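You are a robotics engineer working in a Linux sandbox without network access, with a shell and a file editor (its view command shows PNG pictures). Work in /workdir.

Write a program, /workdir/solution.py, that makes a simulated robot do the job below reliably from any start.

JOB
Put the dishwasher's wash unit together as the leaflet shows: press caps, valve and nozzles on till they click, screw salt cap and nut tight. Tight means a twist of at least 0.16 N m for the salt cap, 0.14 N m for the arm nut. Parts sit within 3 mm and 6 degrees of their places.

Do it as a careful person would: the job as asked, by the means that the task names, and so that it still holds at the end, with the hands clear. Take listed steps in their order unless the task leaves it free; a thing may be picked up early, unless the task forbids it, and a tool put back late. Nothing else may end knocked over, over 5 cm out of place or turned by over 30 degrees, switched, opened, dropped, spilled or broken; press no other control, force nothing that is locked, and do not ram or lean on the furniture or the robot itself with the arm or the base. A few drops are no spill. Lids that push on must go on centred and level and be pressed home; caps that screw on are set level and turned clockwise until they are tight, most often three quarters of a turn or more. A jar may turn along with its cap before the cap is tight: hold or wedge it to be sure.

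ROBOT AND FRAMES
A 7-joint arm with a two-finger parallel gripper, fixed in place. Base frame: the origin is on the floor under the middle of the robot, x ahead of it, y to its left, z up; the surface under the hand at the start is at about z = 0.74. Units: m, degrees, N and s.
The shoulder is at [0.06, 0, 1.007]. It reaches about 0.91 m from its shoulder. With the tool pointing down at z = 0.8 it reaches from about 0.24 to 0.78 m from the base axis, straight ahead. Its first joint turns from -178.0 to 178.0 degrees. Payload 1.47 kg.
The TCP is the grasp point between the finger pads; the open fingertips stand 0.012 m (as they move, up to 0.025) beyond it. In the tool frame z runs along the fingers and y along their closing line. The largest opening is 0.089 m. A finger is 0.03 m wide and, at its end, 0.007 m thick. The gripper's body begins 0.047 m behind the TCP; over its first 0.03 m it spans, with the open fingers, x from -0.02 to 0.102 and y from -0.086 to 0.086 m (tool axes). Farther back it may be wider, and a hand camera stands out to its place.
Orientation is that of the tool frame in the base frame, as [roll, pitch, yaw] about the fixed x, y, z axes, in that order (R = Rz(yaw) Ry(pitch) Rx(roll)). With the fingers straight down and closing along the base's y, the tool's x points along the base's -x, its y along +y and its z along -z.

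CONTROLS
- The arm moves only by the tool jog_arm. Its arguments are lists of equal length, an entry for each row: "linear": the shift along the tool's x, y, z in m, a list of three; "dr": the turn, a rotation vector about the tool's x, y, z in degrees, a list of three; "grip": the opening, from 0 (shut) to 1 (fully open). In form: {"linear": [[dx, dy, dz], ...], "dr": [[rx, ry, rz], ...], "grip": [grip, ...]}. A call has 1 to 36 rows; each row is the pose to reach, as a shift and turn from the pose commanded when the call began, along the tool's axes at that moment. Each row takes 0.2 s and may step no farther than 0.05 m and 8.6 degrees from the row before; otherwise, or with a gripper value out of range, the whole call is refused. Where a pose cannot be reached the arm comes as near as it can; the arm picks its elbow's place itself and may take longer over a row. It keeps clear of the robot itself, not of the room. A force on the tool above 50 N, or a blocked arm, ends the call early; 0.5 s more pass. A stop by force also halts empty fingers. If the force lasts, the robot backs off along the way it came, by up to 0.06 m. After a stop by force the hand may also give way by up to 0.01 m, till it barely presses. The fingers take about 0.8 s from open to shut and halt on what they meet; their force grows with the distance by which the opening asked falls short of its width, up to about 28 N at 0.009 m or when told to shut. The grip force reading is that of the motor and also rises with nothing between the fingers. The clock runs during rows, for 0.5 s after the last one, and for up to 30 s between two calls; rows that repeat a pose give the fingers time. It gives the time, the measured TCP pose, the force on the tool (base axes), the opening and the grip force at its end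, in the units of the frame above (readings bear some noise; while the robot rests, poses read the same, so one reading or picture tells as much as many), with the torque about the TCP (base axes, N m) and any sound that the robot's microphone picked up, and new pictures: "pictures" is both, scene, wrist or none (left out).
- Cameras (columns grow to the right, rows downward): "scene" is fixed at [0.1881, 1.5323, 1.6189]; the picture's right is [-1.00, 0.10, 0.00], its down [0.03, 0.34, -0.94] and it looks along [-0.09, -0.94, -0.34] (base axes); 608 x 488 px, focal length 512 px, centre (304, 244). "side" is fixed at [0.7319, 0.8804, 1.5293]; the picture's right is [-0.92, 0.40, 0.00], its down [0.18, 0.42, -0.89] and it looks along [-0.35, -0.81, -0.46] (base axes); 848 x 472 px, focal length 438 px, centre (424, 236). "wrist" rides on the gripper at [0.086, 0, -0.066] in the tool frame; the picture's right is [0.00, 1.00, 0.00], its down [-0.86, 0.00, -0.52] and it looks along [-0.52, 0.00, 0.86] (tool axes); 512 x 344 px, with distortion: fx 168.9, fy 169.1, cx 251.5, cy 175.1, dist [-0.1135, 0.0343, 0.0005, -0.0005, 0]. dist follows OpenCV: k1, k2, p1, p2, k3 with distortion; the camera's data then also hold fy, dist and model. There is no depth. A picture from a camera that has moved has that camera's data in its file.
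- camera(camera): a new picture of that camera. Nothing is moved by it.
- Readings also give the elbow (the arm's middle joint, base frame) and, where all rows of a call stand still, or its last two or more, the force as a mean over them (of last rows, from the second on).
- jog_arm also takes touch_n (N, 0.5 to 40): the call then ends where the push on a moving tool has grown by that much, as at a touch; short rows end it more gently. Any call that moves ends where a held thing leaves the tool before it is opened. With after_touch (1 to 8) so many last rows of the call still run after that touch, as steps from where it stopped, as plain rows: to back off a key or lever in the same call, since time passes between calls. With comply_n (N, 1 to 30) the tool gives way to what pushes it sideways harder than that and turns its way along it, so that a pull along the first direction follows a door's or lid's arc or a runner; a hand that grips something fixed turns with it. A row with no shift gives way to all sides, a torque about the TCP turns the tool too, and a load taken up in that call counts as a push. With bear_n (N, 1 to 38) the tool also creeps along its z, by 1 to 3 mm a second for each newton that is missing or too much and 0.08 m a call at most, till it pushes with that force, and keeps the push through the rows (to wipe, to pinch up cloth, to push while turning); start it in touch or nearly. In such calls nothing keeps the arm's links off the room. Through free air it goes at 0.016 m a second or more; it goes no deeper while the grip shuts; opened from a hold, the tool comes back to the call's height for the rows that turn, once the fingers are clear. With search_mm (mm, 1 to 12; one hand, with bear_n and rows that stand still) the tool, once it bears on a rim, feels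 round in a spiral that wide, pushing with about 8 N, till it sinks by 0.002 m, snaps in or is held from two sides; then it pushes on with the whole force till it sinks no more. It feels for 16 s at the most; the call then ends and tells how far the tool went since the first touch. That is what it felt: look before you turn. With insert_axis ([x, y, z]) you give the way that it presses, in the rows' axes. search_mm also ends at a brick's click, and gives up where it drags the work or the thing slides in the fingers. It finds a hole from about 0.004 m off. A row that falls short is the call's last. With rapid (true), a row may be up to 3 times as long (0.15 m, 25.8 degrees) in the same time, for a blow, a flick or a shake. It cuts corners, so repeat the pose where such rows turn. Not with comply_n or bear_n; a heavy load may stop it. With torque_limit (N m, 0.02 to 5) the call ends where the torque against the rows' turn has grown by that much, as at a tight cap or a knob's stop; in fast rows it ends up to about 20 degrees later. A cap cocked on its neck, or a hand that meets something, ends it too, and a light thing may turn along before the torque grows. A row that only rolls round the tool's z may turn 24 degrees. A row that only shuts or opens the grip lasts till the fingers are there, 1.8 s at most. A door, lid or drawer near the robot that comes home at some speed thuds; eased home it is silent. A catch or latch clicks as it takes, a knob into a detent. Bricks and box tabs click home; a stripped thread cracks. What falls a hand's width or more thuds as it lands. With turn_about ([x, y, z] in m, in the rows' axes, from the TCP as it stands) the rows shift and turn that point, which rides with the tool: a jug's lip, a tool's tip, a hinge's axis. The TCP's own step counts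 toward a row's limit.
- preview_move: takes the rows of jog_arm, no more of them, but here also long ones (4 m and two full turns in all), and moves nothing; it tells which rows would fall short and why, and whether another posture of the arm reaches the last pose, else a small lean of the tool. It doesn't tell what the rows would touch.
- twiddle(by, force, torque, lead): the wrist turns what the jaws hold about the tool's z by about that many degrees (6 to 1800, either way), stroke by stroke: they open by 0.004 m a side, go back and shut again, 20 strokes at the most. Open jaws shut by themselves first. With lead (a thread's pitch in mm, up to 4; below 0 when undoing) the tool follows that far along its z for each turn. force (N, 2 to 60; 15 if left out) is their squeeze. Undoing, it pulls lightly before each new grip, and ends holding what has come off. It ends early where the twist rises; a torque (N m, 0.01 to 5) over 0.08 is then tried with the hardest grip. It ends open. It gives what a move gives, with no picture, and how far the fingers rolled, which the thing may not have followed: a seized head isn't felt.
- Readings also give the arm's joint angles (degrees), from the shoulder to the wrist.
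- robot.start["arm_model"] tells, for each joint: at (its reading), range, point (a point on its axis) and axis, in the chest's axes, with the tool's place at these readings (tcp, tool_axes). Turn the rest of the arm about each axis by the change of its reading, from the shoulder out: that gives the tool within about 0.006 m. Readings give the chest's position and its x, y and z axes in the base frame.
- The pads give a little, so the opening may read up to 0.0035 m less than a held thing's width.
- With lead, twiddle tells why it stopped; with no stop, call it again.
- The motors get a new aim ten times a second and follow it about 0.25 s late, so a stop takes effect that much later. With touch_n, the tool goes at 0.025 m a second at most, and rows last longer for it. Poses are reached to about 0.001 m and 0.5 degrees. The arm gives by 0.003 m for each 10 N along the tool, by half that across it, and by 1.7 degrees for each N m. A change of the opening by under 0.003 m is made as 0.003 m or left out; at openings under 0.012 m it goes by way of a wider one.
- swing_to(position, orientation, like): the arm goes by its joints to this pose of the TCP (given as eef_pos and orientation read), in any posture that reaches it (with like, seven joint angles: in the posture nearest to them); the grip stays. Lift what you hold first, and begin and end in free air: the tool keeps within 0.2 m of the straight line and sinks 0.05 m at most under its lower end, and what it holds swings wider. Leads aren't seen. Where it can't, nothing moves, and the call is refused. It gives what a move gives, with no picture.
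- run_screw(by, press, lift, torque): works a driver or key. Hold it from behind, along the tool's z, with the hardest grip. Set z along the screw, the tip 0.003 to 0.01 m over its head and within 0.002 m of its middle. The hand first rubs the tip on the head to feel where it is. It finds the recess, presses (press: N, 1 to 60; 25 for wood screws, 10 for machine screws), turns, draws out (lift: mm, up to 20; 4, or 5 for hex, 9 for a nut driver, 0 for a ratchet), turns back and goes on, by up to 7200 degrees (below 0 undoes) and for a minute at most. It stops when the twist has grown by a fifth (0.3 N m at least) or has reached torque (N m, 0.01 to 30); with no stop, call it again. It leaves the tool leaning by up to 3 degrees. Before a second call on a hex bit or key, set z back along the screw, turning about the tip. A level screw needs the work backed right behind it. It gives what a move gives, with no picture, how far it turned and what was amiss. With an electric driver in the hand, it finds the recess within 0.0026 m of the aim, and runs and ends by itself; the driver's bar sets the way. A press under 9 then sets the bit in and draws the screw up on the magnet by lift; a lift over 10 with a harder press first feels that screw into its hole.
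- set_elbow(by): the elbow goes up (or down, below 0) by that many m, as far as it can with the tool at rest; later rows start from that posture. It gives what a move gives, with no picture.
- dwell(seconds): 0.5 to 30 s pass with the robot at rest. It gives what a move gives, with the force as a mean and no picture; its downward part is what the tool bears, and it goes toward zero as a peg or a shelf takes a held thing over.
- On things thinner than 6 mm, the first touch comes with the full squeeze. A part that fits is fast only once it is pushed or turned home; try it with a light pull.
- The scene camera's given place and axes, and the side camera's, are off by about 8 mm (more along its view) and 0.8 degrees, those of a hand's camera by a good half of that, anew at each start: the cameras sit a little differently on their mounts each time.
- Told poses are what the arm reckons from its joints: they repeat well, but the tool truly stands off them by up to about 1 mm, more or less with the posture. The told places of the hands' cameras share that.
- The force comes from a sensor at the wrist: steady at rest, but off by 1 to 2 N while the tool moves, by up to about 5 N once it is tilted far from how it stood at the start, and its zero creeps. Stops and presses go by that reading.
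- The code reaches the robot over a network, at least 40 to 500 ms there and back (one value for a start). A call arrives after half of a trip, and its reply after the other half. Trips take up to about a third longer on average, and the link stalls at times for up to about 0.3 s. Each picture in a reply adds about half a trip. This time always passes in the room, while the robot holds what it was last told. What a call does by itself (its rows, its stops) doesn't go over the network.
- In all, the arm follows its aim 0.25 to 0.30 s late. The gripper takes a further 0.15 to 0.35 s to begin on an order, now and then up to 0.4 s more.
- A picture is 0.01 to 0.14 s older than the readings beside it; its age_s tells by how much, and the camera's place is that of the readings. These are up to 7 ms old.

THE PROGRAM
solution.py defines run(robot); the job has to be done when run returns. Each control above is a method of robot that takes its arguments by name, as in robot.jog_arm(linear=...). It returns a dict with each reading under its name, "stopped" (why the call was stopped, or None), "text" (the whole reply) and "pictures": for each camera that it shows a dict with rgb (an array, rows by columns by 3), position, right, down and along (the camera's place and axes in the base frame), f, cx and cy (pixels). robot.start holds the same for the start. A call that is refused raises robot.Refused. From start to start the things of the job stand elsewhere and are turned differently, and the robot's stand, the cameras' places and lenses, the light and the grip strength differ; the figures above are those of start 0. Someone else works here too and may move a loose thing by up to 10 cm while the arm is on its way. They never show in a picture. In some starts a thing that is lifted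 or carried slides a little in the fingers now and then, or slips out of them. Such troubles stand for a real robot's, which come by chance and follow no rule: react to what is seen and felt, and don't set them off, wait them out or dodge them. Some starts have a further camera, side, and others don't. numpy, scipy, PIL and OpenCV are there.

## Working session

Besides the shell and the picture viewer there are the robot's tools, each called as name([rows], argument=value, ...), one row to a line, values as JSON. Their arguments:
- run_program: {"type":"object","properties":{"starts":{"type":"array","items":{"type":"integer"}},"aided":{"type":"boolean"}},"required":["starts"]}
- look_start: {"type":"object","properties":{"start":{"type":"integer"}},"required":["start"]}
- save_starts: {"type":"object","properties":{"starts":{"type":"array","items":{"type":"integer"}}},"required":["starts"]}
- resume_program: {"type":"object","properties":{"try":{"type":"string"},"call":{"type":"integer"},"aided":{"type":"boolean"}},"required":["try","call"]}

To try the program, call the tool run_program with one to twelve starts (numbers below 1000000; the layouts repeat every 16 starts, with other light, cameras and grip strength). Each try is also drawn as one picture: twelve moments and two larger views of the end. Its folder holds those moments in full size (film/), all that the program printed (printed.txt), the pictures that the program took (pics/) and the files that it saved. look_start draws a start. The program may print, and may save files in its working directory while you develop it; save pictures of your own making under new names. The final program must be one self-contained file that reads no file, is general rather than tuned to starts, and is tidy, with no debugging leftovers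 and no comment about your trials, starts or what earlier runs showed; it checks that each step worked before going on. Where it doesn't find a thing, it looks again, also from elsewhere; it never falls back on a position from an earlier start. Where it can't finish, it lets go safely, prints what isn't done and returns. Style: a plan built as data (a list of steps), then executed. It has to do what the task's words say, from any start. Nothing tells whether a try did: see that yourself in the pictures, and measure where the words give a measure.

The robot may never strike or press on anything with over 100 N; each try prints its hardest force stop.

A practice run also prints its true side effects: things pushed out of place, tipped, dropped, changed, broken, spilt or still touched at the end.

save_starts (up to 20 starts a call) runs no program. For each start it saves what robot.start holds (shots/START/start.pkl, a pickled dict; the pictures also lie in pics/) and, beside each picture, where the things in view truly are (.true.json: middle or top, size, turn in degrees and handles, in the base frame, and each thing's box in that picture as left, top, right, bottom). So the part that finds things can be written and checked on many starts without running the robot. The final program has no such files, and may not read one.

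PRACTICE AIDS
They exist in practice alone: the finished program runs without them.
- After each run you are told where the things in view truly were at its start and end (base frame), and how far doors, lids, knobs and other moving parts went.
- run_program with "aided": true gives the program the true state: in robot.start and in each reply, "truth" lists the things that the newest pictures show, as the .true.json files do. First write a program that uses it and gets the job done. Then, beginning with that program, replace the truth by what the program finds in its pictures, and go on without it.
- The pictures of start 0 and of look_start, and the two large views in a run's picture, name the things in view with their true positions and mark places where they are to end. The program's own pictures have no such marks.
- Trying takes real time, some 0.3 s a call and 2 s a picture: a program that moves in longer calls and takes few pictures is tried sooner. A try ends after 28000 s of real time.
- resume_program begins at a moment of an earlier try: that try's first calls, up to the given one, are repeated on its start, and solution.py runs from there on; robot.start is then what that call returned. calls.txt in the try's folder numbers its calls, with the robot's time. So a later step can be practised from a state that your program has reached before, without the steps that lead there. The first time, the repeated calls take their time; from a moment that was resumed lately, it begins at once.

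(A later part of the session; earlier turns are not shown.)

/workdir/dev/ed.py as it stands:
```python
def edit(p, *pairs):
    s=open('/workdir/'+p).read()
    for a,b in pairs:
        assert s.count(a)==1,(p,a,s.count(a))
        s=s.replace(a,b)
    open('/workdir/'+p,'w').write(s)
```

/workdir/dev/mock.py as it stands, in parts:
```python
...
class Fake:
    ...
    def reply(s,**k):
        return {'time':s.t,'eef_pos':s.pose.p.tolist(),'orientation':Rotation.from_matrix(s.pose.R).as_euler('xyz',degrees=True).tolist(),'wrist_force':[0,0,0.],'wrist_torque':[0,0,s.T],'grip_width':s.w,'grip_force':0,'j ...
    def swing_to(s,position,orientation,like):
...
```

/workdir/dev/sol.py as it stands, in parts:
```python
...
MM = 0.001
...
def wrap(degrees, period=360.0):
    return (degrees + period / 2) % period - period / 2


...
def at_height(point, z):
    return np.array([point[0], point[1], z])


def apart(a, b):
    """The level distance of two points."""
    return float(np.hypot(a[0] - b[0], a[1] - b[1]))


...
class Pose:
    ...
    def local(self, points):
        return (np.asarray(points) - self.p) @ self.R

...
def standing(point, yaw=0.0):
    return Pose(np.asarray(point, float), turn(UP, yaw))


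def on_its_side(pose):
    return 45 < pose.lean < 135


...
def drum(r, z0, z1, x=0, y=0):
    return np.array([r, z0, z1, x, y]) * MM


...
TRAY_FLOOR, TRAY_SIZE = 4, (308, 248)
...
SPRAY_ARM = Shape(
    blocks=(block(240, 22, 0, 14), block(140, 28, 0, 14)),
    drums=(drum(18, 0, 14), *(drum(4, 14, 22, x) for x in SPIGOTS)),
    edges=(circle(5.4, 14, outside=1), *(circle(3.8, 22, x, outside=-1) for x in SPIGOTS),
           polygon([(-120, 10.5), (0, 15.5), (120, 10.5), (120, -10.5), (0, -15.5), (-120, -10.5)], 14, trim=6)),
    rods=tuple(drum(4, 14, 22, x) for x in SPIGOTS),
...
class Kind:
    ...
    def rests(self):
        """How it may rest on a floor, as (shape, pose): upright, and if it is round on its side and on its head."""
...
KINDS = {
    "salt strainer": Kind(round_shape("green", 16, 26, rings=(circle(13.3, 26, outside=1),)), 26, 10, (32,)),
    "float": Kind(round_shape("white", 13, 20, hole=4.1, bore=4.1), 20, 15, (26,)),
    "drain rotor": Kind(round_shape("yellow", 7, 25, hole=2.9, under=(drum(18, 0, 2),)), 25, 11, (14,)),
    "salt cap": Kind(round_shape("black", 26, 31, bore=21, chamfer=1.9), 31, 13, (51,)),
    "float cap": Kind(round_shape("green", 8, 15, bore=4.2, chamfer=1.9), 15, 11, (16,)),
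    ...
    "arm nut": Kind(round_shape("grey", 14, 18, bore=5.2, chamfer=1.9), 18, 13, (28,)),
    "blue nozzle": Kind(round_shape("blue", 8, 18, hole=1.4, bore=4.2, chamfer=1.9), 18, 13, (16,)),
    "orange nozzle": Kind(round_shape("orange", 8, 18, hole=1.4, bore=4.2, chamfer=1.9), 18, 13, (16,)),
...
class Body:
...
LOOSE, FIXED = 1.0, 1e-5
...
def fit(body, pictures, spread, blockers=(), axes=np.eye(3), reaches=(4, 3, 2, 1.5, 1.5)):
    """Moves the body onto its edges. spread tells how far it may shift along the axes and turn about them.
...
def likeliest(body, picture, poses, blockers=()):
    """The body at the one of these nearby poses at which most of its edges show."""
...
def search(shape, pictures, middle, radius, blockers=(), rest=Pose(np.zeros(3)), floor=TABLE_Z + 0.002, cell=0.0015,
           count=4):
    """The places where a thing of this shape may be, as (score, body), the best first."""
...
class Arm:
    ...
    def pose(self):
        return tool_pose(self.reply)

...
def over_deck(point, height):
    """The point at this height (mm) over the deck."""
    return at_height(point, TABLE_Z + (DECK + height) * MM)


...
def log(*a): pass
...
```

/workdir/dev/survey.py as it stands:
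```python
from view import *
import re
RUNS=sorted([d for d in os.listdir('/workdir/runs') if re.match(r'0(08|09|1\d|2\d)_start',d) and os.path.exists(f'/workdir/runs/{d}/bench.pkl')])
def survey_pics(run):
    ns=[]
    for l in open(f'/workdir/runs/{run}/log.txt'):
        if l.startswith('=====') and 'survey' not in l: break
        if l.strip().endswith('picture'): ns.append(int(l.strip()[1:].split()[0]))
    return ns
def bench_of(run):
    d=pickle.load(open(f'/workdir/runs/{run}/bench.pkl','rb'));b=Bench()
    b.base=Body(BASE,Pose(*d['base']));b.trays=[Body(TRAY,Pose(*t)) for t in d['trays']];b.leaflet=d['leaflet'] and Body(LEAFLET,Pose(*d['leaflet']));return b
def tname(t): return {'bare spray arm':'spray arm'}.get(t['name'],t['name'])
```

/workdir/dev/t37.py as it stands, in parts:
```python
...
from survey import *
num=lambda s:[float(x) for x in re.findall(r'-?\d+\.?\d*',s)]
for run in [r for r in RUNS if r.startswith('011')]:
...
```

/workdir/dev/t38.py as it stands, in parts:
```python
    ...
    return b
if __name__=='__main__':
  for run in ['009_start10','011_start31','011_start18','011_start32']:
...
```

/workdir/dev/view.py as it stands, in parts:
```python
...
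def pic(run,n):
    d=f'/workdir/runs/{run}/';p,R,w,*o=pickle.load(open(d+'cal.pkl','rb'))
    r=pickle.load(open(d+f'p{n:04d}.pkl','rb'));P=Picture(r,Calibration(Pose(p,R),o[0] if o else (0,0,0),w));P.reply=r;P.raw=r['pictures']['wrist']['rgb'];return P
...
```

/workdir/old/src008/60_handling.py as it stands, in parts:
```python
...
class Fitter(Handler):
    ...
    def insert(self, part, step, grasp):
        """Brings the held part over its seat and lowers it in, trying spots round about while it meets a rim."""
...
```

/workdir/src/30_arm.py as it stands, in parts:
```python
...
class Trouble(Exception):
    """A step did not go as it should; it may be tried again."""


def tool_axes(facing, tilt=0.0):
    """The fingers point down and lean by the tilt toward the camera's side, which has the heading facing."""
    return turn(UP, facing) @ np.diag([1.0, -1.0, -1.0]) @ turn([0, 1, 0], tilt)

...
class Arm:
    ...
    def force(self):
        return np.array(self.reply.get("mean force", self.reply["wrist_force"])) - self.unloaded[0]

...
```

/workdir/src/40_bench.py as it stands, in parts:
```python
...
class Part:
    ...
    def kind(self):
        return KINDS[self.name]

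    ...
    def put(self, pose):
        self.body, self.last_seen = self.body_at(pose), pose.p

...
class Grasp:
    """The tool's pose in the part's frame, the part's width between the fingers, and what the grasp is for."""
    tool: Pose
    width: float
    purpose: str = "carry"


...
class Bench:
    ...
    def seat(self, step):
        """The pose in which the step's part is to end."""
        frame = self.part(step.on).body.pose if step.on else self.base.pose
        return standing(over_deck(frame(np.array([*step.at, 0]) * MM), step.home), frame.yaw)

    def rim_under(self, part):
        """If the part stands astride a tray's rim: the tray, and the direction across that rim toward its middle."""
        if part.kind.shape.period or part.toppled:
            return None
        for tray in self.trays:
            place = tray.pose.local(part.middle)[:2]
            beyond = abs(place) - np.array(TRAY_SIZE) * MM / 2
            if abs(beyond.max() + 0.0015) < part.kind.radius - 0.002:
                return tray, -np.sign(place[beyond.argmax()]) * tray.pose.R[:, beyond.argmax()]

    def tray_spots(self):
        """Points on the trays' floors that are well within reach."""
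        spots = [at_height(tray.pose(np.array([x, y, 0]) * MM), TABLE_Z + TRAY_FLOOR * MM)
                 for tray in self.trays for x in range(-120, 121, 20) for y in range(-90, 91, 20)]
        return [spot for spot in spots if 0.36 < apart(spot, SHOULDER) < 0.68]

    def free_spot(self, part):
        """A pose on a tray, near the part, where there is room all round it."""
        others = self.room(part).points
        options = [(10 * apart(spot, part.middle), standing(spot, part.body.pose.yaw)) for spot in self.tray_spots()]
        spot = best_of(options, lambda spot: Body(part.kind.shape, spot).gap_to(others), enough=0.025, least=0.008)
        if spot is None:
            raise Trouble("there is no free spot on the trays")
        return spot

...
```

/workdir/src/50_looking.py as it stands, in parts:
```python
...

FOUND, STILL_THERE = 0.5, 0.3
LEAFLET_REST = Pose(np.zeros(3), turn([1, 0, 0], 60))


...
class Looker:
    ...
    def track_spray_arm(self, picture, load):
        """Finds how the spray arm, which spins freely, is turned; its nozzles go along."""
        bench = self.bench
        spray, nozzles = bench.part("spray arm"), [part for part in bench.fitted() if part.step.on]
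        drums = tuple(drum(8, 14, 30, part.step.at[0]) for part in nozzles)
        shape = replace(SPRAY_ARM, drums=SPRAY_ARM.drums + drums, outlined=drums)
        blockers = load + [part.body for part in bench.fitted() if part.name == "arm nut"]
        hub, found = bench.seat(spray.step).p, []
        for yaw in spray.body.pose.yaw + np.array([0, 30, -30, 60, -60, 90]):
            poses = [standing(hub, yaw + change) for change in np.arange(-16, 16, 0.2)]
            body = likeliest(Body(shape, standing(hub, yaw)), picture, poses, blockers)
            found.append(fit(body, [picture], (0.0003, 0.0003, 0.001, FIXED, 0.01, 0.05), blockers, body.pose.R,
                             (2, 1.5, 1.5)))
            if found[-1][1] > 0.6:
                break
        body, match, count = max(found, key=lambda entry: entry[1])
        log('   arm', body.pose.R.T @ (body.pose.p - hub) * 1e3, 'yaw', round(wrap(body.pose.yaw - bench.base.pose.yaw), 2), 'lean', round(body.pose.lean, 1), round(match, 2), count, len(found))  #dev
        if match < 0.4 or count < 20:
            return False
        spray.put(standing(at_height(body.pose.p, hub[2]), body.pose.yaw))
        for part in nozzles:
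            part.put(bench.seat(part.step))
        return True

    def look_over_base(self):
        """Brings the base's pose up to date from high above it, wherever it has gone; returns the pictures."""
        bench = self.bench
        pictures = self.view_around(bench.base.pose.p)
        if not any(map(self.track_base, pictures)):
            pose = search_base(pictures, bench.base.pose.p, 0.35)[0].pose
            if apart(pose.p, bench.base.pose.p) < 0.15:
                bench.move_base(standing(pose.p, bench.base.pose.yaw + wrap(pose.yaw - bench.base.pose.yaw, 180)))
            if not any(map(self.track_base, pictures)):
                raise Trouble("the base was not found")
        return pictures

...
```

View /workdir/pics/a.png

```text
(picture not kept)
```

```bash
cd /workdir/runs; for s in 17 18 20 22 23 25 26 29; do echo -n "$s: "; grep '^   arm ' 014_start$s/log.txt | sed 's/.*yaw//' | awk '{printf "%d/%d/%d ", $1, $4*100, $5}'; echo; done
```

```text
17: 0/77/238 0/71/126 0/87/212 0/66/100 0/67/84 -1/83/168 0/67/123 -1/56/98 -1/64/171 0/84/144 0/78/54 0/88/49 0/63/123 0/72/122 0/80/105 0/79/201 0/92/123 0/87/109 0/80/152 0/89/184 0/84/129 0/84/116 0/77/150 0/90/167 0/87/324 0/87/199 
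18: 0/71/238 0/64/133 0/84/126 0/62/104 0/61/87 1/77/186 1/72/108 1/43/107 0/70/160 0/90/139 0/79/132 0/74/112 0/70/175 1/86/179 1/79/120 1/74/113 0/76/171 0/93/168 0/81/134 0/88/112 0/86/171 0/89/133 0/90/116 0/96/170 0/84/324 0/89/204 
20: 0/65/231 0/49/138 0/76/136 0/53/92 -1/51/70 0/72/180 0/69/102 1/44/86 0/78/197 0/63/122 0/72/99 0/60/162 0/74/179 1/65/112 1/75/88 0/86/197 0/74/133 0/77/112 1/75/168 1/78/134 1/83/117 0/87/167 0/71/323 0/64/162 
22: 0/75/238 0/72/188 0/79/218 0/59/118 1/56/95 0/72/198 0/68/115 0/56/99 0/87/199 0/79/127 0/71/119 0/87/209 0/86/125 0/70/117 0/92/206 0/86/131 0/87/116 0/81/151 0/90/167 0/82/130 0/96/116 0/93/168 0/88/325 1/77/208 
23: 0/75/187 0/62/194 0/75/138 0/71/83 0/61/61 0/68/147 1/83/114 1/62/107 0/44/66 0/75/175 0/78/85 1/84/75 0/84/162 1/84/85 1/85/73 0/73/134 0/98/132 0/81/131 0/83/114 0/75/163 0/93/134 0/91/116 0/96/150 0/75/313 0/65/158 0/74/167 0/89/260 
25: 0/67/230 0/86/125 0/79/200 0/62/94 0/66/97 0/67/188 0/75/110 1/69/94 0/82/175 0/80/92 0/74/92 0/84/183 0/52/160 -18/61/56 -28/63/57 0/86/78 0/52/158 0/67/52 0/75/60 0/60/134 0/78/129 0/78/115 0/71/146 1/74/162 2/74/27 -17/36/28 3/71/34 -17/50/22 1/79/34 2/75/32 -16/43/35 2/83/176 3/69/36 -16/42/26 3/76/38 2/70/30 2/60/30 2/78/114 2/73/324 0/73/324 0/81/177 
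26: 1/72/233 1/56/131 2/81/214 1/87/83 2/67/81 2/80/187 2/78/116 3/56/88 1/75/184 1/80/107 1/74/94 2/86/192 2/64/121 2/69/91 3/70/158 2/79/182 2/85/129 2/91/115 3/80/147 3/95/162 3/78/131 3/80/111 3/80/169 3/86/325 0/84/324 0/80/186 
29: 0/81/231 0/73/196 0/77/168 0/74/106 0/57/85 2/78/188 2/87/105 2/43/90 1/74/167 -1/93/138 -1/82/123 -1/79/92 0/77/168 2/92/170 2/81/118 2/74/93 1/74/165 0/96/170 0/91/129 0/94/115 0/96/164 0/91/131 0/91/116 0/92/165 0/85/324 0/68/281 
```

```bash
cd /workdir/dev && cat > t41.py <<'E'
from survey import *
import glob
def cases(run):
    b=bench_of(run);base=b.base.pose;out=[];done=[];cur=None;n=None
    for l in open(f'/workdir/runs/{run}/log.txt'):
        if l.startswith('====='):
            if cur: done.append(cur)
            cur=l[6:].strip()
        elif l.strip().endswith('picture'): n=int(l.strip()[1:].split()[0])
        elif l.startswith('   base ['):
            v=[float(x) for x in re.findall(r'-?\d+\.?\d*',l)]
            if v[4]>=.7 and v[5]>=30: base=standing(at_height(base.p+np.array(v[:3])/1e3,.74),base.yaw+v[3])
        elif l.startswith('   arm '):
            t=l.split('yaw')[1].split();xs=[int(re.search(r'\((-?\d+)',d)[1]) for d in done if 'nozzle' in d]
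            out.append((n,base,wrap(float(t[0]),180),float(t[3]),int(t[4]),xs,any('nut' in d for d in done),cur))
    return out
def setup(run,c):
    n,base,yaw,m,cnt,xs,nut,cur=c;P=pic(run,n);hub=over_deck(base.p,52)
    drums=tuple(drum(8,14,30,x) for x in xs);shape=replace(SPRAY_ARM,drums=SPRAY_ARM.drums+drums,outlined=drums)
    bl=[Body(KINDS['arm nut'].shape,Pose(over_deck(base.p,69.1)))]*nut
    if P.reply['grip_force']>10 and P.opening>.01: bl.append(Body(KINDS['blue nozzle' if P.opening<.02 else 'arm nut'].shape,standing(P.tool([0,0,.031]))))
    return P,hub,shape,bl
def trial(P,hub,shape,bl,yaw,span):
    body=likeliest(Body(shape,standing(hub,yaw)),P,[standing(hub,yaw+c) for c in np.arange(-span,span,.2)],bl)
    return fit(body,[P],(0.0003,0.0003,0.001,FIXED,0.01,0.05),bl,body.pose.R,(2,1.5,1.5))
if __name__=='__main__':
    rows=[]
    for s in (17,18,20,22,23,25,26,29):
        run=f'014_start{s}';cs=cases(run)
        flip=180*(abs(wrap(float([l for l in open(f'/workdir/runs/{run}/log.txt') if l.startswith('   arm ')][0].split('yaw')[1].split()[0])))>90)
        for i,c in enumerate(cs):
            true=c[2] if abs(c[2])<6 else [d[2] for d in cs[:i] if abs(d[2])<6][-1]
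            P,hub,shape,bl=setup(run,c);y0=c[1].yaw+true
            r=[]
            for off in (0,-40,-25,-17,-10,10,17,25,40):
                bd,m,n=trial(P,hub,shape,bl,y0+off,3);r.append((m,n,wrap(bd.pose.yaw-y0)))
            rows.append((s,c[0],r))
    pickle.dump(rows,open('/tmp/t41.pkl','wb'))
    T=np.array([r[2][0] for r in rows]);F=np.array([x for r in rows for x in r[2][1:]])
    print(len(T),'true: match pct',np.percentile(T[T[:,1]>=45,0],[0,2,5,10,50]),'few',(T[:,1]<45).sum(),'yaw err',np.percentile(abs(T[:,2]),[50,90,99,100]))
    print('false',np.percentile(F[F[:,1]>=45,0],[50,90,95,99,100]),'few',(F[:,1]<45).mean())
    for s,n,r in rows:
        if r[0][0]<.55 or r[0][1]<45 or max(x[0] for x in r[1:] if x[1]>=45)>r[0][0]-.1: print(s,n,' '.join('%.2f/%d'%x[:2] for x in r),'%.1f'%r[0][2])
E
time python3 t41.py
```

```text
220 true: match pct [0.4  0.46 0.54 0.6  0.76] few 12 yaw err [0.03 0.19 1.14 1.26]
false [0.26 0.39 0.45 0.56 0.66] few 0.05227272727272727
17 469 0.48/105 0.34/74 0.25/95 0.17/96 0.28/119 0.28/97 0.22/96 0.24/107 0.37/128 -0.2
18 440 0.40/108 0.18/164 0.28/103 0.23/74 0.28/88 0.17/86 0.22/107 0.16/124 0.17/169 -0.0
20 329 0.47/136 0.24/156 0.26/129 0.11/123 0.18/124 0.16/156 0.21/199 0.22/218 0.20/218 -0.1
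20 397 0.53/70 0.17/208 0.32/109 0.24/103 0.27/75 0.14/92 0.16/82 0.12/59 0.18/119 0.1
20 422 0.44/91 0.15/142 0.17/95 0.18/60 0.18/91 0.16/75 0.19/102 0.11/107 0.12/197 -0.3
22 592 0.73/168 0.58/171 0.65/165 0.55/149 0.38/165 0.37/164 0.36/164 0.39/165 0.25/167 -0.1
23 457 0.42/67 0.31/157 0.36/83 0.25/69 0.31/51 0.25/57 0.19/54 0.27/66 0.24/127 -0.5
23 496 0.45/66 0.23/165 0.28/82 0.29/76 0.22/73 0.36/70 0.22/69 0.18/92 0.22/139 -0.0
25 512 0.60/55 0.32/50 0.48/56 0.60/55 0.39/57 0.24/50 0.19/62 0.14/76 0.22/89 0.7
25 548 0.68/53 0.43/44 0.58/57 0.66/58 0.43/58 0.22/49 0.11/56 0.14/74 0.19/84 -0.0
25 563 0.50/114 0.26/73 0.33/81 0.41/95 0.31/120 0.28/108 0.20/104 0.26/103 0.33/116 0.1
25 614 0.71/28 0.11/9 0.42/40 0.36/42 0.30/43 0.22/9 0.21/34 0.26/43 0.26/43 -0.1
25 620 0.77/31 0.00/0 0.30/10 0.38/26 0.48/31 0.23/13 0.23/31 0.26/35 0.12/34 1.3
25 625 0.65/34 0.13/15 0.31/35 0.29/42 0.36/47 0.15/20 0.21/33 0.18/45 0.32/44 0.0
25 631 0.66/35 0.00/0 0.47/19 0.59/22 0.56/32 0.13/15 0.19/31 0.29/34 0.15/34 -0.6
25 634 0.79/34 0.10/31 0.23/40 0.41/27 0.33/12 0.17/46 0.15/47 0.29/42 0.09/34 0.0
25 636 0.74/34 0.21/14 0.47/34 0.43/47 0.37/43 0.12/17 0.21/33 0.11/44 0.30/43 -0.0
25 642 0.69/32 0.00/0 0.67/21 0.45/22 0.42/31 0.20/10 0.19/31 0.20/35 0.15/34 1.1
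25 676 0.65/37 0.25/12 0.43/35 0.37/43 0.22/41 0.15/20 0.21/33 0.21/42 0.30/44 -0.0
25 682 0.75/32 0.00/0 0.38/21 0.46/26 0.32/31 0.25/8 0.19/27 0.29/35 0.18/34 1.2
25 686 0.79/38 0.19/36 0.14/42 0.52/27 0.27/11 0.17/48 0.28/46 0.31/42 0.09/34 0.0
25 688 0.71/31 0.40/42 0.60/45 0.61/33 0.33/9 0.41/41 0.35/43 0.32/44 0.30/10 -0.0
25 694 0.57/30 0.29/35 0.54/35 0.62/24 0.23/13 0.30/33 0.27/33 0.19/21 0.00/0 -0.0
25 704 0.54/95 0.36/61 0.58/55 0.59/41 0.23/69 0.22/108 0.30/84 0.33/67 0.29/52 -0.1
26 346 0.55/131 0.19/124 0.18/174 0.13/174 0.17/165 0.22/124 0.18/123 0.22/131 0.23/159 -0.0
26 439 0.53/89 0.16/93 0.31/61 0.12/113 0.26/111 0.23/91 0.19/123 0.18/133 0.17/223 0.0
29 413 0.46/94 0.26/159 0.21/107 0.24/94 0.32/66 0.22/67 0.19/84 0.13/105 0.17/181 -0.0
real	0m22.420s
user	0m21.087s
sys	0m0.268s
```

```bash
cd /workdir/runs; awk '/^===== lay the spray/{on=1} /^===== screw the arm/{on=0} on' 014_start26/log.txt | sed 's/  */ /g' | grep -v '^ #[0-9]* t' | sed 's/^ #\([0-9]*\) picture/p\1/' | awk '/^p[0-9]/{printf "%s ", $0; next} {print}' | cut -c1-140; echo; awk '/^===== lay the spray/{on=1} /^===== screw the arm/{on=0} on' 014_start23/log.txt | sed 's/  */ /g' | grep -v '^ #[0-9]* t' | sed 's/^ #\([0-9]*\) picture/p\1/' | awk '/^p[0-9]/{printf "%s ", $0; next} {print}' | cut -c1-140; for s in 17 18 20 22 23 25 26 29; do echo -n "$s: "; awk '/^=====/{if(n)printf "%s:%d ",h,n; h=$4 $5; n=0} /stirred/{n++}' 014_start$s/log.txt; echo; done
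```

```text
===== lay the spray arm (0, 0)
p273  nadir [ 0.01 -0.77 0.02] 0.73 0.73
p276  hover [-0.24 0.24 1.6 ] 0.83
 in hand [-0.23 -0.54 27. ] roll 26 tilt 0
p279 p281  slid -1.5 0.3 0.23
 base [ 0.04 -0.06 0.12] 0.07 0.97 108
 over [0.75 0.08] 81.8
 down [-0.25 0.58] 53.6 F [0.3 0.1 0.8]
p284  slid -1.5 0.37 0.32
 stirred 1 [-0.15 0.6 ] 53.5 F [ 0.6 -0.3 4.9]
 stirred 2 [-0.45 0.3 ] 53.5 F [1.3 0. 4.4]
 stirred 3 [-0.21 0.62] 53.5 F [ 1. -0.4 6.1]
 stirred 4 [-0.43 0.36] 53.5 F [-0.2 -0.4 4.4]
 stirred 5 [-0.45 0.11] 53.7 F [1.3 0.5 1.5]
 stirred 6 [0.29 0.41] 53.4 F [-1.7 -1.9 6.8]
 TROUBLE the spray arm does not go onto its seat
 set down [0.52 1.23 1.7 ] [-0.1 0.3 1. ] [79.4, 35.1, -6.7, 102.1, 5.6, 43.1, 24.6]
p307 p309 p311 p313  base [-0.51 0.06 0.08] -0.03 0.97 97
p315 p317 p319 p321 p323  nadir [-1.31 0.3 -0.59] 0.37 0.36
p326  hover [ 0.09 -0.33 1.05] 0.62
 in hand [-0.37 -0.43 27.5 ] roll -28 tilt 0
p329 p331  slid -0.25 0.48 0.47
 base [0.1 0.05 0.33] 0.02 0.98 107
 over [-0.17 0.66] 82.8
 down [ 0.23 -0.04] 51.7 F [0.3 0. 1.1]
p336  base [0.32 0.23 0.41] -0.04 0.99 108
 arm [-0. -0.08 0.52] yaw 1.97 lean 0.3 0.72 233 1
 check [-0.04 -0.05 0. ] 0.0 0.76

===== lay the spray arm (0, 0)
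p339  nadir [ 0.81 0.09 -0.43] 0.83 0.83
p342  hover [-0.75 -0.45 1.89] 0.87
 in hand [-0.05 -0.26 27.3 ] roll 23 tilt 0
p345 p347  slid -3.25 0.38 0.17
 TROUBLE the spray arm has slid in the fingers
 set down [ 0.57 -0.06 1.7 ] [-0.1 -0.1 0.7] [13.3, 40.6, 8.7, 92.7, -7.6, 47.6, -19.9]
p355 p357 p359 p361  base [ 0.11 0.07 -0.35] -0.09 0.98 109
p363 p365 p367 p369  struck spray arm
 record spray arm [629.27 211.98 744. ] 0.75 lean 0 {'spray arm': np.float64(0.75)}
p371  nadir [ 0.59 -0.05 -0.43] 0.82 0.82
p374  hover [-0.33 -0.04 1.91] 0.92
 in hand [-0.03 -0.49 27. ] roll 33 tilt 0
p377 p379  slid 0.25 0.59 0.59
 base [-0.36 0.12 -0.45] 0.08 0.99 67
 over [0.48 0.2 ] 82.4
 down [-0.22 0.1 ] 51.8 F [-0.2 -0.1 0.9]
p384  base [ 0.03 -0.66 -0.23] -0.02 1.0 68
 arm [-0.58 -0.32 0.81] yaw -0.16 lean 0.9 0.75 187 1
 check [-0.24 -0.44 0. ] -0.1 0.67
17: floatcap:1 
18: floatcap:1 draincover:1 finefilter:3 feedtower:1 
20: drainrotor:1 finefilter:3 coarsefilter:1 armnut:1 
22: saltcap:1 floatcap:1 draincover:1 finefilter:1 coarsefilter:1 
23: float(30,:1 floatcap:1 finefilter:2 
25: sprayarm:1 
26: drainrotor:1 floatcap:1 sprayarm:6 
29: floatcap:1 
```

```bash
cd /workdir/runs; grep -l 'left the tool' 0*/log.txt; for f in $(grep -l 'left the tool' 008*/log.txt 009*/log.txt 010*/log.txt 011*/log.txt); do echo "## $f"; awk '/^=====/{h=$0} /left the tool/{print h; print p2; print p1; print} {p2=p1;p1=$0}' $f | sed 's/  */ /g' | cut -c1-330 | head -12; done; echo; grep -c 'has slid' 0{09,10,11,14}*/log.txt | grep -v ':0' | tr '\n' ' '
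```

```text
008_start9/log.txt
009_start0/log.txt
010_start12/log.txt
011_start24/log.txt
011_start31/log.txt
014_start15/log.txt
014_start31/log.txt
014_start47/log.txt
## 008_start9/log.txt
===== sump sieve (72, -52)
 #328 picture
 seen -0.4 0.8 0.94 69 1.0
 #329 t657 jog_arm 12 p[155.0, 792.9, 859.3] F[0.4, -0.2, -0.3] Tz0.05 w0.0/20 j3,7 4,49 stopped in row 6: the held thing left the tool; the commanded pose is now the measured one
===== sump sieve (72, -52)
 seen -0.4 0.8 0.94 69 1.0
 #329 t657 jog_arm 12 p[155.0, 792.9, 859.3] F[0.4, -0.2, -0.3] Tz0.05 w0.0/20 j3,7 4,49 stopped in row 6: the held thing left the tool; the commanded pose is now the measured one
 TROUBLE the arm did not get there (stopped in row 6: the held thing left the tool; the commanded pose is now the measured one)
## 009_start0/log.txt
===== lay the coarse filter (-88, -50)
 #342 picture
 seen -0.77 [ 0. 1.7 -0. ] 0.52 67
 #343 t777 jog_arm 19 p[528.2, -11.5, 883.1] F[0.2, -0.7, 0.0] Tz0.01 w0.0/23 j3,7 -49,-6 stopped in row 12: the held thing left the tool; the commanded pose is now the measured one
===== press the blue nozzle (77, 0)
 TROUBLE the arm did not get there (it fell short)
 #903 t1900 jog_arm 1 p[504.6, 29.9, 808.4] F[-8.1, 1.9, 39.0] Tz-0.05 w26.5/17 j3,7 13,137 stops so far: 1, the hardest at 51 N
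 #904 t1901 jog_arm 5 p[501.0, 24.5, 826.2] F[0.4, -1.2, 0.8] Tz-0.02 w16.5/0 j3,7 13,134 stops so far: 1, the hardest at 51 N stopped in row 4: the held thing left the tool; the commanded pose is now the measured one
## 010_start12/log.txt
===== lay the feed tower (0, 0)
 #45 picture
 seen 0.07 [-0.2 0.8 0. ] 0.93 58
 #46 t121 jog_arm 18 p[443.6, 308.0, 922.3] F[0.0, -0.7, -0.3] Tz-0.02 w0.0/23 j3,7 47,6 stopped in row 18: the held thing left the tool; the commanded pose is now the measured one
## 011_start24/log.txt
===== lay the spray arm (0, 0)
 in hand [ 0.08 -0.4 26.5 ] roll 30 tilt 0
 #329 picture
 #330 t615 jog_arm 15 p[622.9, 146.4, 844.3] F[-0.1, 0.1, -0.2] Tz0.01 w0.0/23 j3,7 14,-25 stopped in row 5: the held thing left the tool; the commanded pose is now the measured one
## 011_start31/log.txt
===== press the blue nozzle (77, 0)
 slid -3.25 0.4 0.06
 TROUBLE the blue nozzle has slid in the fingers
 #498 t1018 jog_arm 16 p[474.4, 218.4, 936.5] F[-0.5, 0.5, 0.9] Tz-0.01 w0.0/23 j3,7 17,11 stopped in row 10: the held thing left the tool; the commanded pose is now the measured one

011_start17/log.txt:1 011_start23/log.txt:4 011_start30/log.txt:1 011_start31/log.txt:2 014_start23/log.txt:1 014_start25/log.txt:1 
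```

```bash
cd /workdir && cat > /tmp/e.py <<'E'
import sys; sys.path.insert(0,'/workdir/dev')
from ed import edit
def cut(path, a, b, new):
    s=open('/workdir/'+path).read(); i=s.index(a); j=s.index(b,i) if b else len(s); open('/workdir/'+path,'w').write(s[:i]+new+s[j:])

edit('src/30_arm.py',('''    """A step did not go as it should; it may be tried again."""
''','''    """A step did not go as it should; it may be tried again."""


class Hopeless(Trouble):
    """A step cannot be done without force."""
'''))

cut('src/40_bench.py','    def rim_under','    def tray_spots','''    def astride_rim(self, part):
        """Whether the part stands across a tray's rim."""
        beyond = [(abs(tray.pose.local(part.middle)[:2]) - np.array(TRAY_SIZE) * MM / 2).max() for tray in self.trays]
        return not part.toppled and min(abs(distance + 0.0015) for distance in beyond) < 0.007

''')
edit('src/40_bench.py',('''    """The tool's pose in the part's frame, the part's width between the fingers, and what the grasp is for."""
    tool: Pose
    width: float
    purpose: str = "carry"
''','''    """The tool's pose in the part's frame, the width between the fingers, and whether it is for tipping the part."""
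    tool: Pose
    width: float
    tipping: bool = False
'''),
('''        options = [(10 * apart(spot, part.middle), standing(spot, part.body.pose.yaw)) for spot in self.tray_spots()]
''','''        rest = part.kind.rests[on_its_side(part.body.pose)][1]
        options = [(10 * apart(spot, part.middle), standing(spot, part.body.pose.yaw) @ rest)
                   for spot in self.tray_spots()]
'''))

cut('src/50_looking.py','        hub, found = bench.seat(spray.step).p, []','    def look_over_base','''        hub, last = bench.seat(spray.step).p, spray.body.pose.yaw

        def turned(yaw):
            poses = [standing(hub, yaw + change) for change in np.arange(-3, 3, 0.2)]
            body = likeliest(Body(shape, standing(hub, yaw)), picture, poses, blockers)
            return fit(body, [picture], (0.0003, 0.0003, 0.001, FIXED, 0.01, 0.05), blockers, body.pose.R, (2, 1.5, 1.5))

        body, match, count = turned(last)
        if match < 0.65 and count >= PLAIN_VIEW:
            others = [turned(last + change) for change in range(6, 175, 6)]
            rival = max(others, key=lambda entry: entry[1] * (entry[2] >= PLAIN_VIEW))
            if rival[1] > match + 0.15:
                body, match, count = rival
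        log('   arm', body.pose.R.T @ (body.pose.p - hub) * 1e3, 'yaw', round(wrap(body.pose.yaw - bench.base.pose.yaw), 2), 'lean', round(body.pose.lean, 1), round(match, 2), count)  #dev
        if match > 0.35 and count >= PLAIN_VIEW:
            spray.put(standing(at_height(body.pose.p, hub[2]), last + wrap(body.pose.yaw - last, 180)))
            for part in nozzles:
                part.put(bench.seat(part.step))
        return match > 0.35

''')
edit('src/50_looking.py',("FOUND, STILL_THERE = 0.5, 0.3\n","FOUND, STILL_THERE = 0.5, 0.3\nPLAIN_VIEW = 45\n"),
('''        """Finds how the spray arm, which spins freely, is turned; its nozzles go along."""''',
'''        """Finds how the spray arm, which spins freely, is turned, if enough of it shows; its nozzles go along."""'''),
("""        if not any(map(self.track_base, pictures)):
            pose = search_base""","""        if not sum(map(self.track_base, pictures)):
            pose = search_base"""),
("""            if not any(map(self.track_base, pictures)):
                raise""","""            if not sum(map(self.track_base, pictures)):
                raise"""))
E
python3 /tmp/e.py; grep -n "purpose\|rim_under\|pry" src/*.py
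```

```text
src/60_handling.py:48:def prying_grasps(part, inward):
src/60_handling.py:52:    return [(0, Grasp(standing((0, 0, 0), side) @ grasp.tool, grasp.width, "pry")) for side, grasp in zip(sides, grasps)]
src/60_handling.py:80:        kind, room, rim = part.kind, self.bench.room(part), self.bench.rim_under(part)
src/60_handling.py:82:            grasps, places = prying_grasps(part, rim[1]) if rim else tipping_grasps(part), [[part.body.pose]]
src/60_handling.py:108:                rim = self.bench.rim_under(part)
src/60_handling.py:111:                    if grasp.purpose == "pry" and rim:
src/60_handling.py:112:                        self.pry(*rim)
src/60_handling.py:141:    def pry(self, tray, inward):
src/60_handling.py:226:            if self.grasp.purpose == "tip":
src/60_handling.py:240:                if self.grasp.purpose != "carry":
src/70_fitting.py:50:            elif self.grasp.purpose != "carry":
```

```bash
cd /workdir && wc -l src/*.py && cat build.sh && cat src/60_handling.py
```

```text
   113 src/00_head.py
   267 src/10_shapes.py
   432 src/20_vision.py
   209 src/30_arm.py
   182 src/40_bench.py
   261 src/50_looking.py
   280 src/60_handling.py
   400 src/70_fitting.py
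  2144 total
#!/bin/bash
# build.sh dev  -> solution.py with recorder;  build.sh -> final (lines marked #dev stripped)
cd /workdir
(cat src/*.py; echo; echo "def log(*a): pass"; echo "def dev_survey(s): pass") > dev/sol.py
if [ "$1" = dev ]; then cat src/*.py dev/rec.py dev/exp.py $2 > solution.py; else cat src/*.py | grep -v '#dev$' > solution.py; fi


# -------------------------------------------------------------------------------------------------------- handling

PLAY = 0.009
TILTS = (0, 5, 10, 15, 20, 26, 32, 40)
TIPPED = 65


def turns_of(kind, pose):
    """The poses in which the part looks the same as in this one."""
    if kind.shape.period:
        return [pose, pose @ standing((0, 0, 0), 180)]
    return [standing(pose.p, azimuth(pose.p) + roll) for roll in range(-150, 151, 15)]


def grasps_of(kind, tilt, hold):
    """The grasps with this tilt, each with its cost."""
    sides = [0] if not kind.shape.period else range(0, 360, 180 // len(kind.widths))
    shifts = [0] if kind.shape.period else [0, 5, -5, 9, -9]
    return [(abs(shift) / 3 + side % 180 / 90, grasp_of(kind, side, tilt, shift * MM, hold))
            for side in sides for shift in shifts]


def tipping_grasps(part):
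    """Grasps, each with its cost, in which tilting the hand tips a toppled part over by a quarter turn.

    The side on which it is to land stands out beyond the fingers' edge. Lying, its top should face the camera."""
    pose, width, height = part.body.pose, 2 * part.kind.radius, part.kind.top * MM
    if on_its_side(pose):
        length, tall, gripped = height, width, part.middle - 0.0045 * UP
        facings = [(0, heading(pose.R[:, 2])), (20, heading(-pose.R[:, 2]))]
    else:
        length, tall, gripped = width, height, part.top - min(0.016, 0.7 * height) * UP
        facings = [(abs(roll) / 100, azimuth(pose.p) + roll) for roll in range(-150, 151, 30)]
    grasps = []
    for cost, facing in facings:
        for tilt in (-20, -12, -5, 0, 6, 12, 20):
            axes = tool_axes(facing, tilt)
            tips = gripped + max(0.018 - length / 2, 0) * axes[:, 0]
            topples = 90 - TIPPED + tilt < np.degrees(np.arctan2(tall, length)) - 6
            if topples and tips[2] - 0.015 * abs(axes[2, 0]) > part.body.lowest + 0.001:
                tool = Pose(tips - fingertip(width) * axes[:, 2], axes)
                grasps.append((cost + abs(tilt + 12) / 4, Grasp(pose.inverse() @ tool, width, "tip")))
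    return grasps


def prying_grasps(part, inward):
    """Deep grasps with a finger on each side of the rim, the part near the fingers' front edge; each with its cost."""
    sides = [heading(inward) + side - part.body.pose.yaw for side in (90, -90)]
    grasps = [grasp_of(part.kind, 0, 0, -0.009, part.kind.top - 1.5) for _ in sides]
    return [(0, Grasp(standing((0, 0, 0), side) @ grasp.tool, grasp.width, "pry")) for side, grasp in zip(sides, grasps)]


def stance(room, poses, grasp, liked=0):
    """Of these poses of a part, one that leaves the hand room, with the wrist turned about as liked; or None."""
    hand = hand_shape(grasp.width + PLAY)
    options = [(abs(wrist_turn(pose @ grasp.tool) - liked) / 150, pose) for pose in poses
               if within_reach(pose @ grasp.tool) and within_reach((pose @ grasp.tool).moved(0.025 * UP))]
    return best_of(options, lambda pose: room.shaft(pose @ grasp.tool, hand, 0.04))


class Handler(Looker):
    """Takes parts up, carries them and puts them down. The load is the held part's body in the tool's frame."""

    in_work = grasp = as_gripped = None

    @property
    def load_pose(self):
        return self.arm.pose @ self.load.pose

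    def tool_for(self, pose):
        """The tool's pose that puts the held part in this one."""
        return pose @ self.load.pose.inverse()

    def plan_grasp(self, part, place, tilts, hold):
        """A grasp that suits the part both where it is and at the place: (its pose, the grasp), or None.

        A part that is toppled, or jammed on a tray's rim, gets a grasp that serves to set that right."""
        kind, room, rim = part.kind, self.bench.room(part), self.bench.rim_under(part)
        if part.toppled or rim:
            grasps, places = prying_grasps(part, rim[1]) if rim else tipping_grasps(part), [[part.body.pose]]
        else:
            grasps = [(cost + tilt / 5, grasp) for tilt in tilts for cost, grasp in grasps_of(kind, tilt, hold)]
            places = [[part.body.pose] if kind.shape.period else turns_of(kind, part.body.pose), turns_of(kind, place)]

        def gap(grasp):
            poses = [stance(room, poses, grasp) for poses in places]
            hand = hand_shape(grasp.width + PLAY)
            return min(room.shaft(pose @ grasp.tool, hand, 0.04) if pose else -1 for pose in poses)

        grasp = best_of(grasps, gap)
        return grasp and (stance(room, places[0], grasp), grasp)

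    def pick(self, part, place, tilts, hold):
        """Takes hold of the part so that it can be set at the place; tells whether any grasp suits."""
        self.in_work = part
        for _ in range(5):
            self.find(part)
            if part.doubtful and not part.kind.shape.period:
                self.examine(part)
            plan, before = self.plan_grasp(part, place, tilts, hold), part.body.pose
            if not plan:
                return False
            pose, grasp = plan
            if self.look_at(part, facing_of(pose @ grasp.tool)) and apart(before.p, part.body.pose.p) < 0.003:
                pose = part.body.pose @ before.inverse() @ pose
                rim = self.bench.rim_under(part)
                if self.reach_over(part, pose @ grasp.tool, grasp.width + PLAY):
                    self.close_on(part, pose, grasp)
                    if grasp.purpose == "pry" and rim:
                        self.pry(*rim)
                    return True
        raise Trouble(f"the {part.name} does not stay in its place")

    def reach_over(self, part, tool, opening):
        """Brings the open fingers just over the part; tells whether it still stands there."""
        high = drawn_in(tool.moved(0.05 * UP))
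        low = drawn_in(Pose(at_height(tool.p, part.top[2] + 0.032), tool.R))
        self.arm.move(self.way_to(high, opening=opening), opening)
        if self.arm.follow(line(high, low, 0.005) + [low] * 2, touch_n=6):
            raise Trouble(f"the fingers met something over the {part.name}")
        self.arm.settle()
        body, match = locate(part.body, self.picture(), self.bench.bodies(part))
        log('   hover', (body.pose.p - part.body.pose.p) * 1e3, round(match, 2))  #dev
        return match > STILL_THERE and apart(body.pose.p, part.body.pose.p) < 0.003

    def close_on(self, part, pose, grasp):
        arm, tool = self.arm, pose @ grasp.tool
        if arm.touch(tool, 0.004, force=4):
            raise Trouble(f"the fingers met something beside the {part.name}")
        arm.set_opening(0)
        if abs(arm.opening - grasp.width) > 0.003:
            raise Trouble(f"the fingers did not close on the {part.name}")
        pitch = twist_between(tool, arm.pose)[1][1]
        in_hand = Pose(arm.pose.local(pose.p) * (1, 0, 1), turn([0, 1, 0], -pitch) @ grasp.tool.R.T)
        log('   in hand', arm.pose.local(pose.p) * 1e3, 'roll', round(wrist_turn(tool)), 'tilt', round(180 - tool.lean))  #dev
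        self.held, self.grasp, self.load = part, grasp, Body(part.kind.shape, in_hand)
        self.as_gripped = self.picture()

    def pry(self, tray, inward):
        """Levers the held part off the tray's rim: the fingers' heel holds the tray down while the hand tips back."""
        arm, start = self.arm, self.arm.aim
        heel = start([-0.015, 0, fingertip(self.grasp.width)])
        rows = [start.turned(start.R[:, 1], tilt, heel) for tilt in range(0, 33, 2)]
        pressed = [pose.moved(9 * give(heel)) for pose in rows]
        arm.follow(line(start, pressed[0], 0.002) + pressed[:1])  #dev
        for k in range(1, 17, 4): arm.follow(pressed[k:k + 4]); self.picture()  #dev
        #FINAL arm.follow(line(start, pressed[0], 0.002) + pressed)
        clear = rows[-1].moved(0.012 * UP)
        arm.follow(line(arm.aim, clear, 0.003) + [clear])
        arm.follow(line(clear, clear.moved(0.016 * inward), 0.003))
        picture = self.picture()
        stayed, dragged = (fit(Body(TRAY, tray.pose.moved(shift * inward)), [picture], ON_FLOOR)[1] for shift in (0, 0.016))
        log('   pried', round(stayed, 2), round(dragged, 2))  #dev
        if dragged > stayed:
            arm.follow(line(arm.aim, clear, 0.003) + line(clear, start, 0.003, 3))
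            self.let_go()
            raise Trouble("a part is jammed on the tray's rim")

    def holds(self):
        return self.held and abs(self.arm.opening - self.grasp.width) < 0.004

    def watch_load(self):
        """Makes sure that the held part sits in the fingers as it was gripped; returns the picture."""
        picture = self.picture()
        if not self.holds() or has_slid(self.load, self.as_gripped, picture):
            raise Trouble(f"the {self.held.name} has slid in the fingers")
        return picture

    def carry_over(self, pose, height):
        """Carries the held part to this height over the pose."""
        lift = upward(self.arm.aim, 0.04)
        self.arm.move(lift + self.way_to(drawn_in(self.tool_for(pose).moved(height * UP)), lift[-1]))

    def draw_clear(self):
        """Draws the held part up out of what guides it; tells whether it came under a light pull."""
        arm, room = self.arm, self.bench.room(self.held)
        for height in np.arange(0, 0.1, 0.005):
            if Body(self.load.shape, self.load_pose.moved(height * UP)).gap_to(room.points) > 0.002:
                break
        self.unload()
        came = not height or not arm.follow(upward(arm.aim, height, 0.002), touch_n=5)
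        if came:
            self.held.turned = 0
        return came

    def unload(self):
        for _ in range(4):
            if abs(self.arm.force[2]) > 1.5 or np.linalg.norm(self.arm.force) > 2.5:
                self.arm.bear(0.1 * self.arm.force[2])

    def let_go(self):
        """Opens the fingers; the part is recorded where it was held."""
        self.unload()
        self.held.put(standing(self.load_pose.p, self.load_pose.yaw))
        self.held = self.load = None
        self.arm.set_opening(self.grasp.width + PLAY)
        self.arm.settle()

    def rise(self, height=0.045):
        self.arm.move(upward(self.arm.aim, height), exact=False)

    def tipping_spot(self):
        """A pose in which the held part touches a tray's floor with the hand tipped far over to one side, or None."""
        room, hand, options = self.bench.room(self.held), hand_shape(self.grasp.width + PLAY), []
        for spot in self.bench.tray_spots():
            for roll in (*range(-130, -39, 15), *range(40, 131, 15)):
                tool = Pose(spot, tool_axes(azimuth(spot) + roll, TIPPED))
                body = Body(self.load.shape, tool @ self.load.pose)
                tool = tool.moved(spot - at_height(body.skin.mean(0), body.lowest))
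                if overreach(tool) < -0.02 and apart(tool([0, 0, -0.25]), SHOULDER) > 0.33:
                    options.append((10 * apart(spot, self.held.middle) + abs(abs(roll) - 90) / 30, tool))

        def gap(tool):
            around = Body(self.load.shape, tool @ self.load.pose).gap_to(room.points)
            return min(room.shaft(tool, hand, 0.08), around - 0.005) if around > 0.008 else -1

        tool = best_of(options, gap, enough=0.012, least=0.003)
        return tool and tool @ self.load.pose

    def put_down(self):
        """Sets the held part on a free spot; where something has come to stand there, on another."""
        arm, bench, part = self.arm, self.bench, self.held
        for _ in range(3):
            if self.grasp.purpose == "tip":
                spot = self.tipping_spot()
            else:
                spot = stance(bench.room(part), turns_of(part.kind, bench.free_spot(part)), self.grasp)
            if not spot:
                break
            self.carry_over(spot, 0.06)
            near, deep = (self.tool_for(spot).moved(height * UP) for height in (0.006, -0.012))
            arm.follow(line(arm.aim, near, 0.005) + line(near, deep, 0.0012), touch_n=3)
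            if self.load_pose.p[2] < spot.p[2] + 0.008:
                log('   set down', (self.load_pose.p - spot.p) * 1e3, arm.force, arm.reply['joint angles'])  #dev
                self.let_go()
                part.put(standing(at_height(part.body.pose.p, spot.p[2]), part.body.pose.yaw))
                self.rise(0.06)
                if self.grasp.purpose != "carry":
                    part.strike()
                    arm.retreat()
                return
            self.rise()
            self.look_again(spot.p)
        raise Trouble(f"there is no room to put the {part.name} down")

    def shift(self, part):
        """Sets the part down where the hand can take it as it likes; tells whether it could be taken."""
        kind = part.kind
        deeper = 6 * (len(kind.shape.outlined) < 2)
        if not self.pick(part, self.bench.free_spot(part), TILTS, min(kind.top - 4, kind.hold + deeper)):
            return False
        self.put_down()
        return True

    def make_room(self, part):
        """Shifts the part, or else one of its neighbours."""
        near = [other for other in self.bench.loose() if other.body and apart(other.top, part.top) < 0.15]
        near.sort(key=lambda other: (other is not part, other.body.gap_to(part.body.skin)))
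        if not any(other.body and self.shift(other) for other in near[:4]):
            raise Trouble(f"the {part.name} cannot be reached")

    def free_hand(self):
        """Whatever has happened: leaves the hand empty and clear of things."""
        if self.holds():
            try:
                if self.draw_clear():
                    return self.put_down()
            except Trouble:
                if self.holds():
                    self.arm.touch(Pose(at_height(self.arm.aim.p, TABLE_Z), self.arm.aim.R), 0.003)
        if self.holds():
            self.let_go()
        elif self.held:
            self.held.put(self.load_pose)
            self.held.strike()
            self.held = self.load = None
        self.arm.set_opening(self.arm.opening + PLAY * (self.arm.grip == 0))
        self.rise()
```

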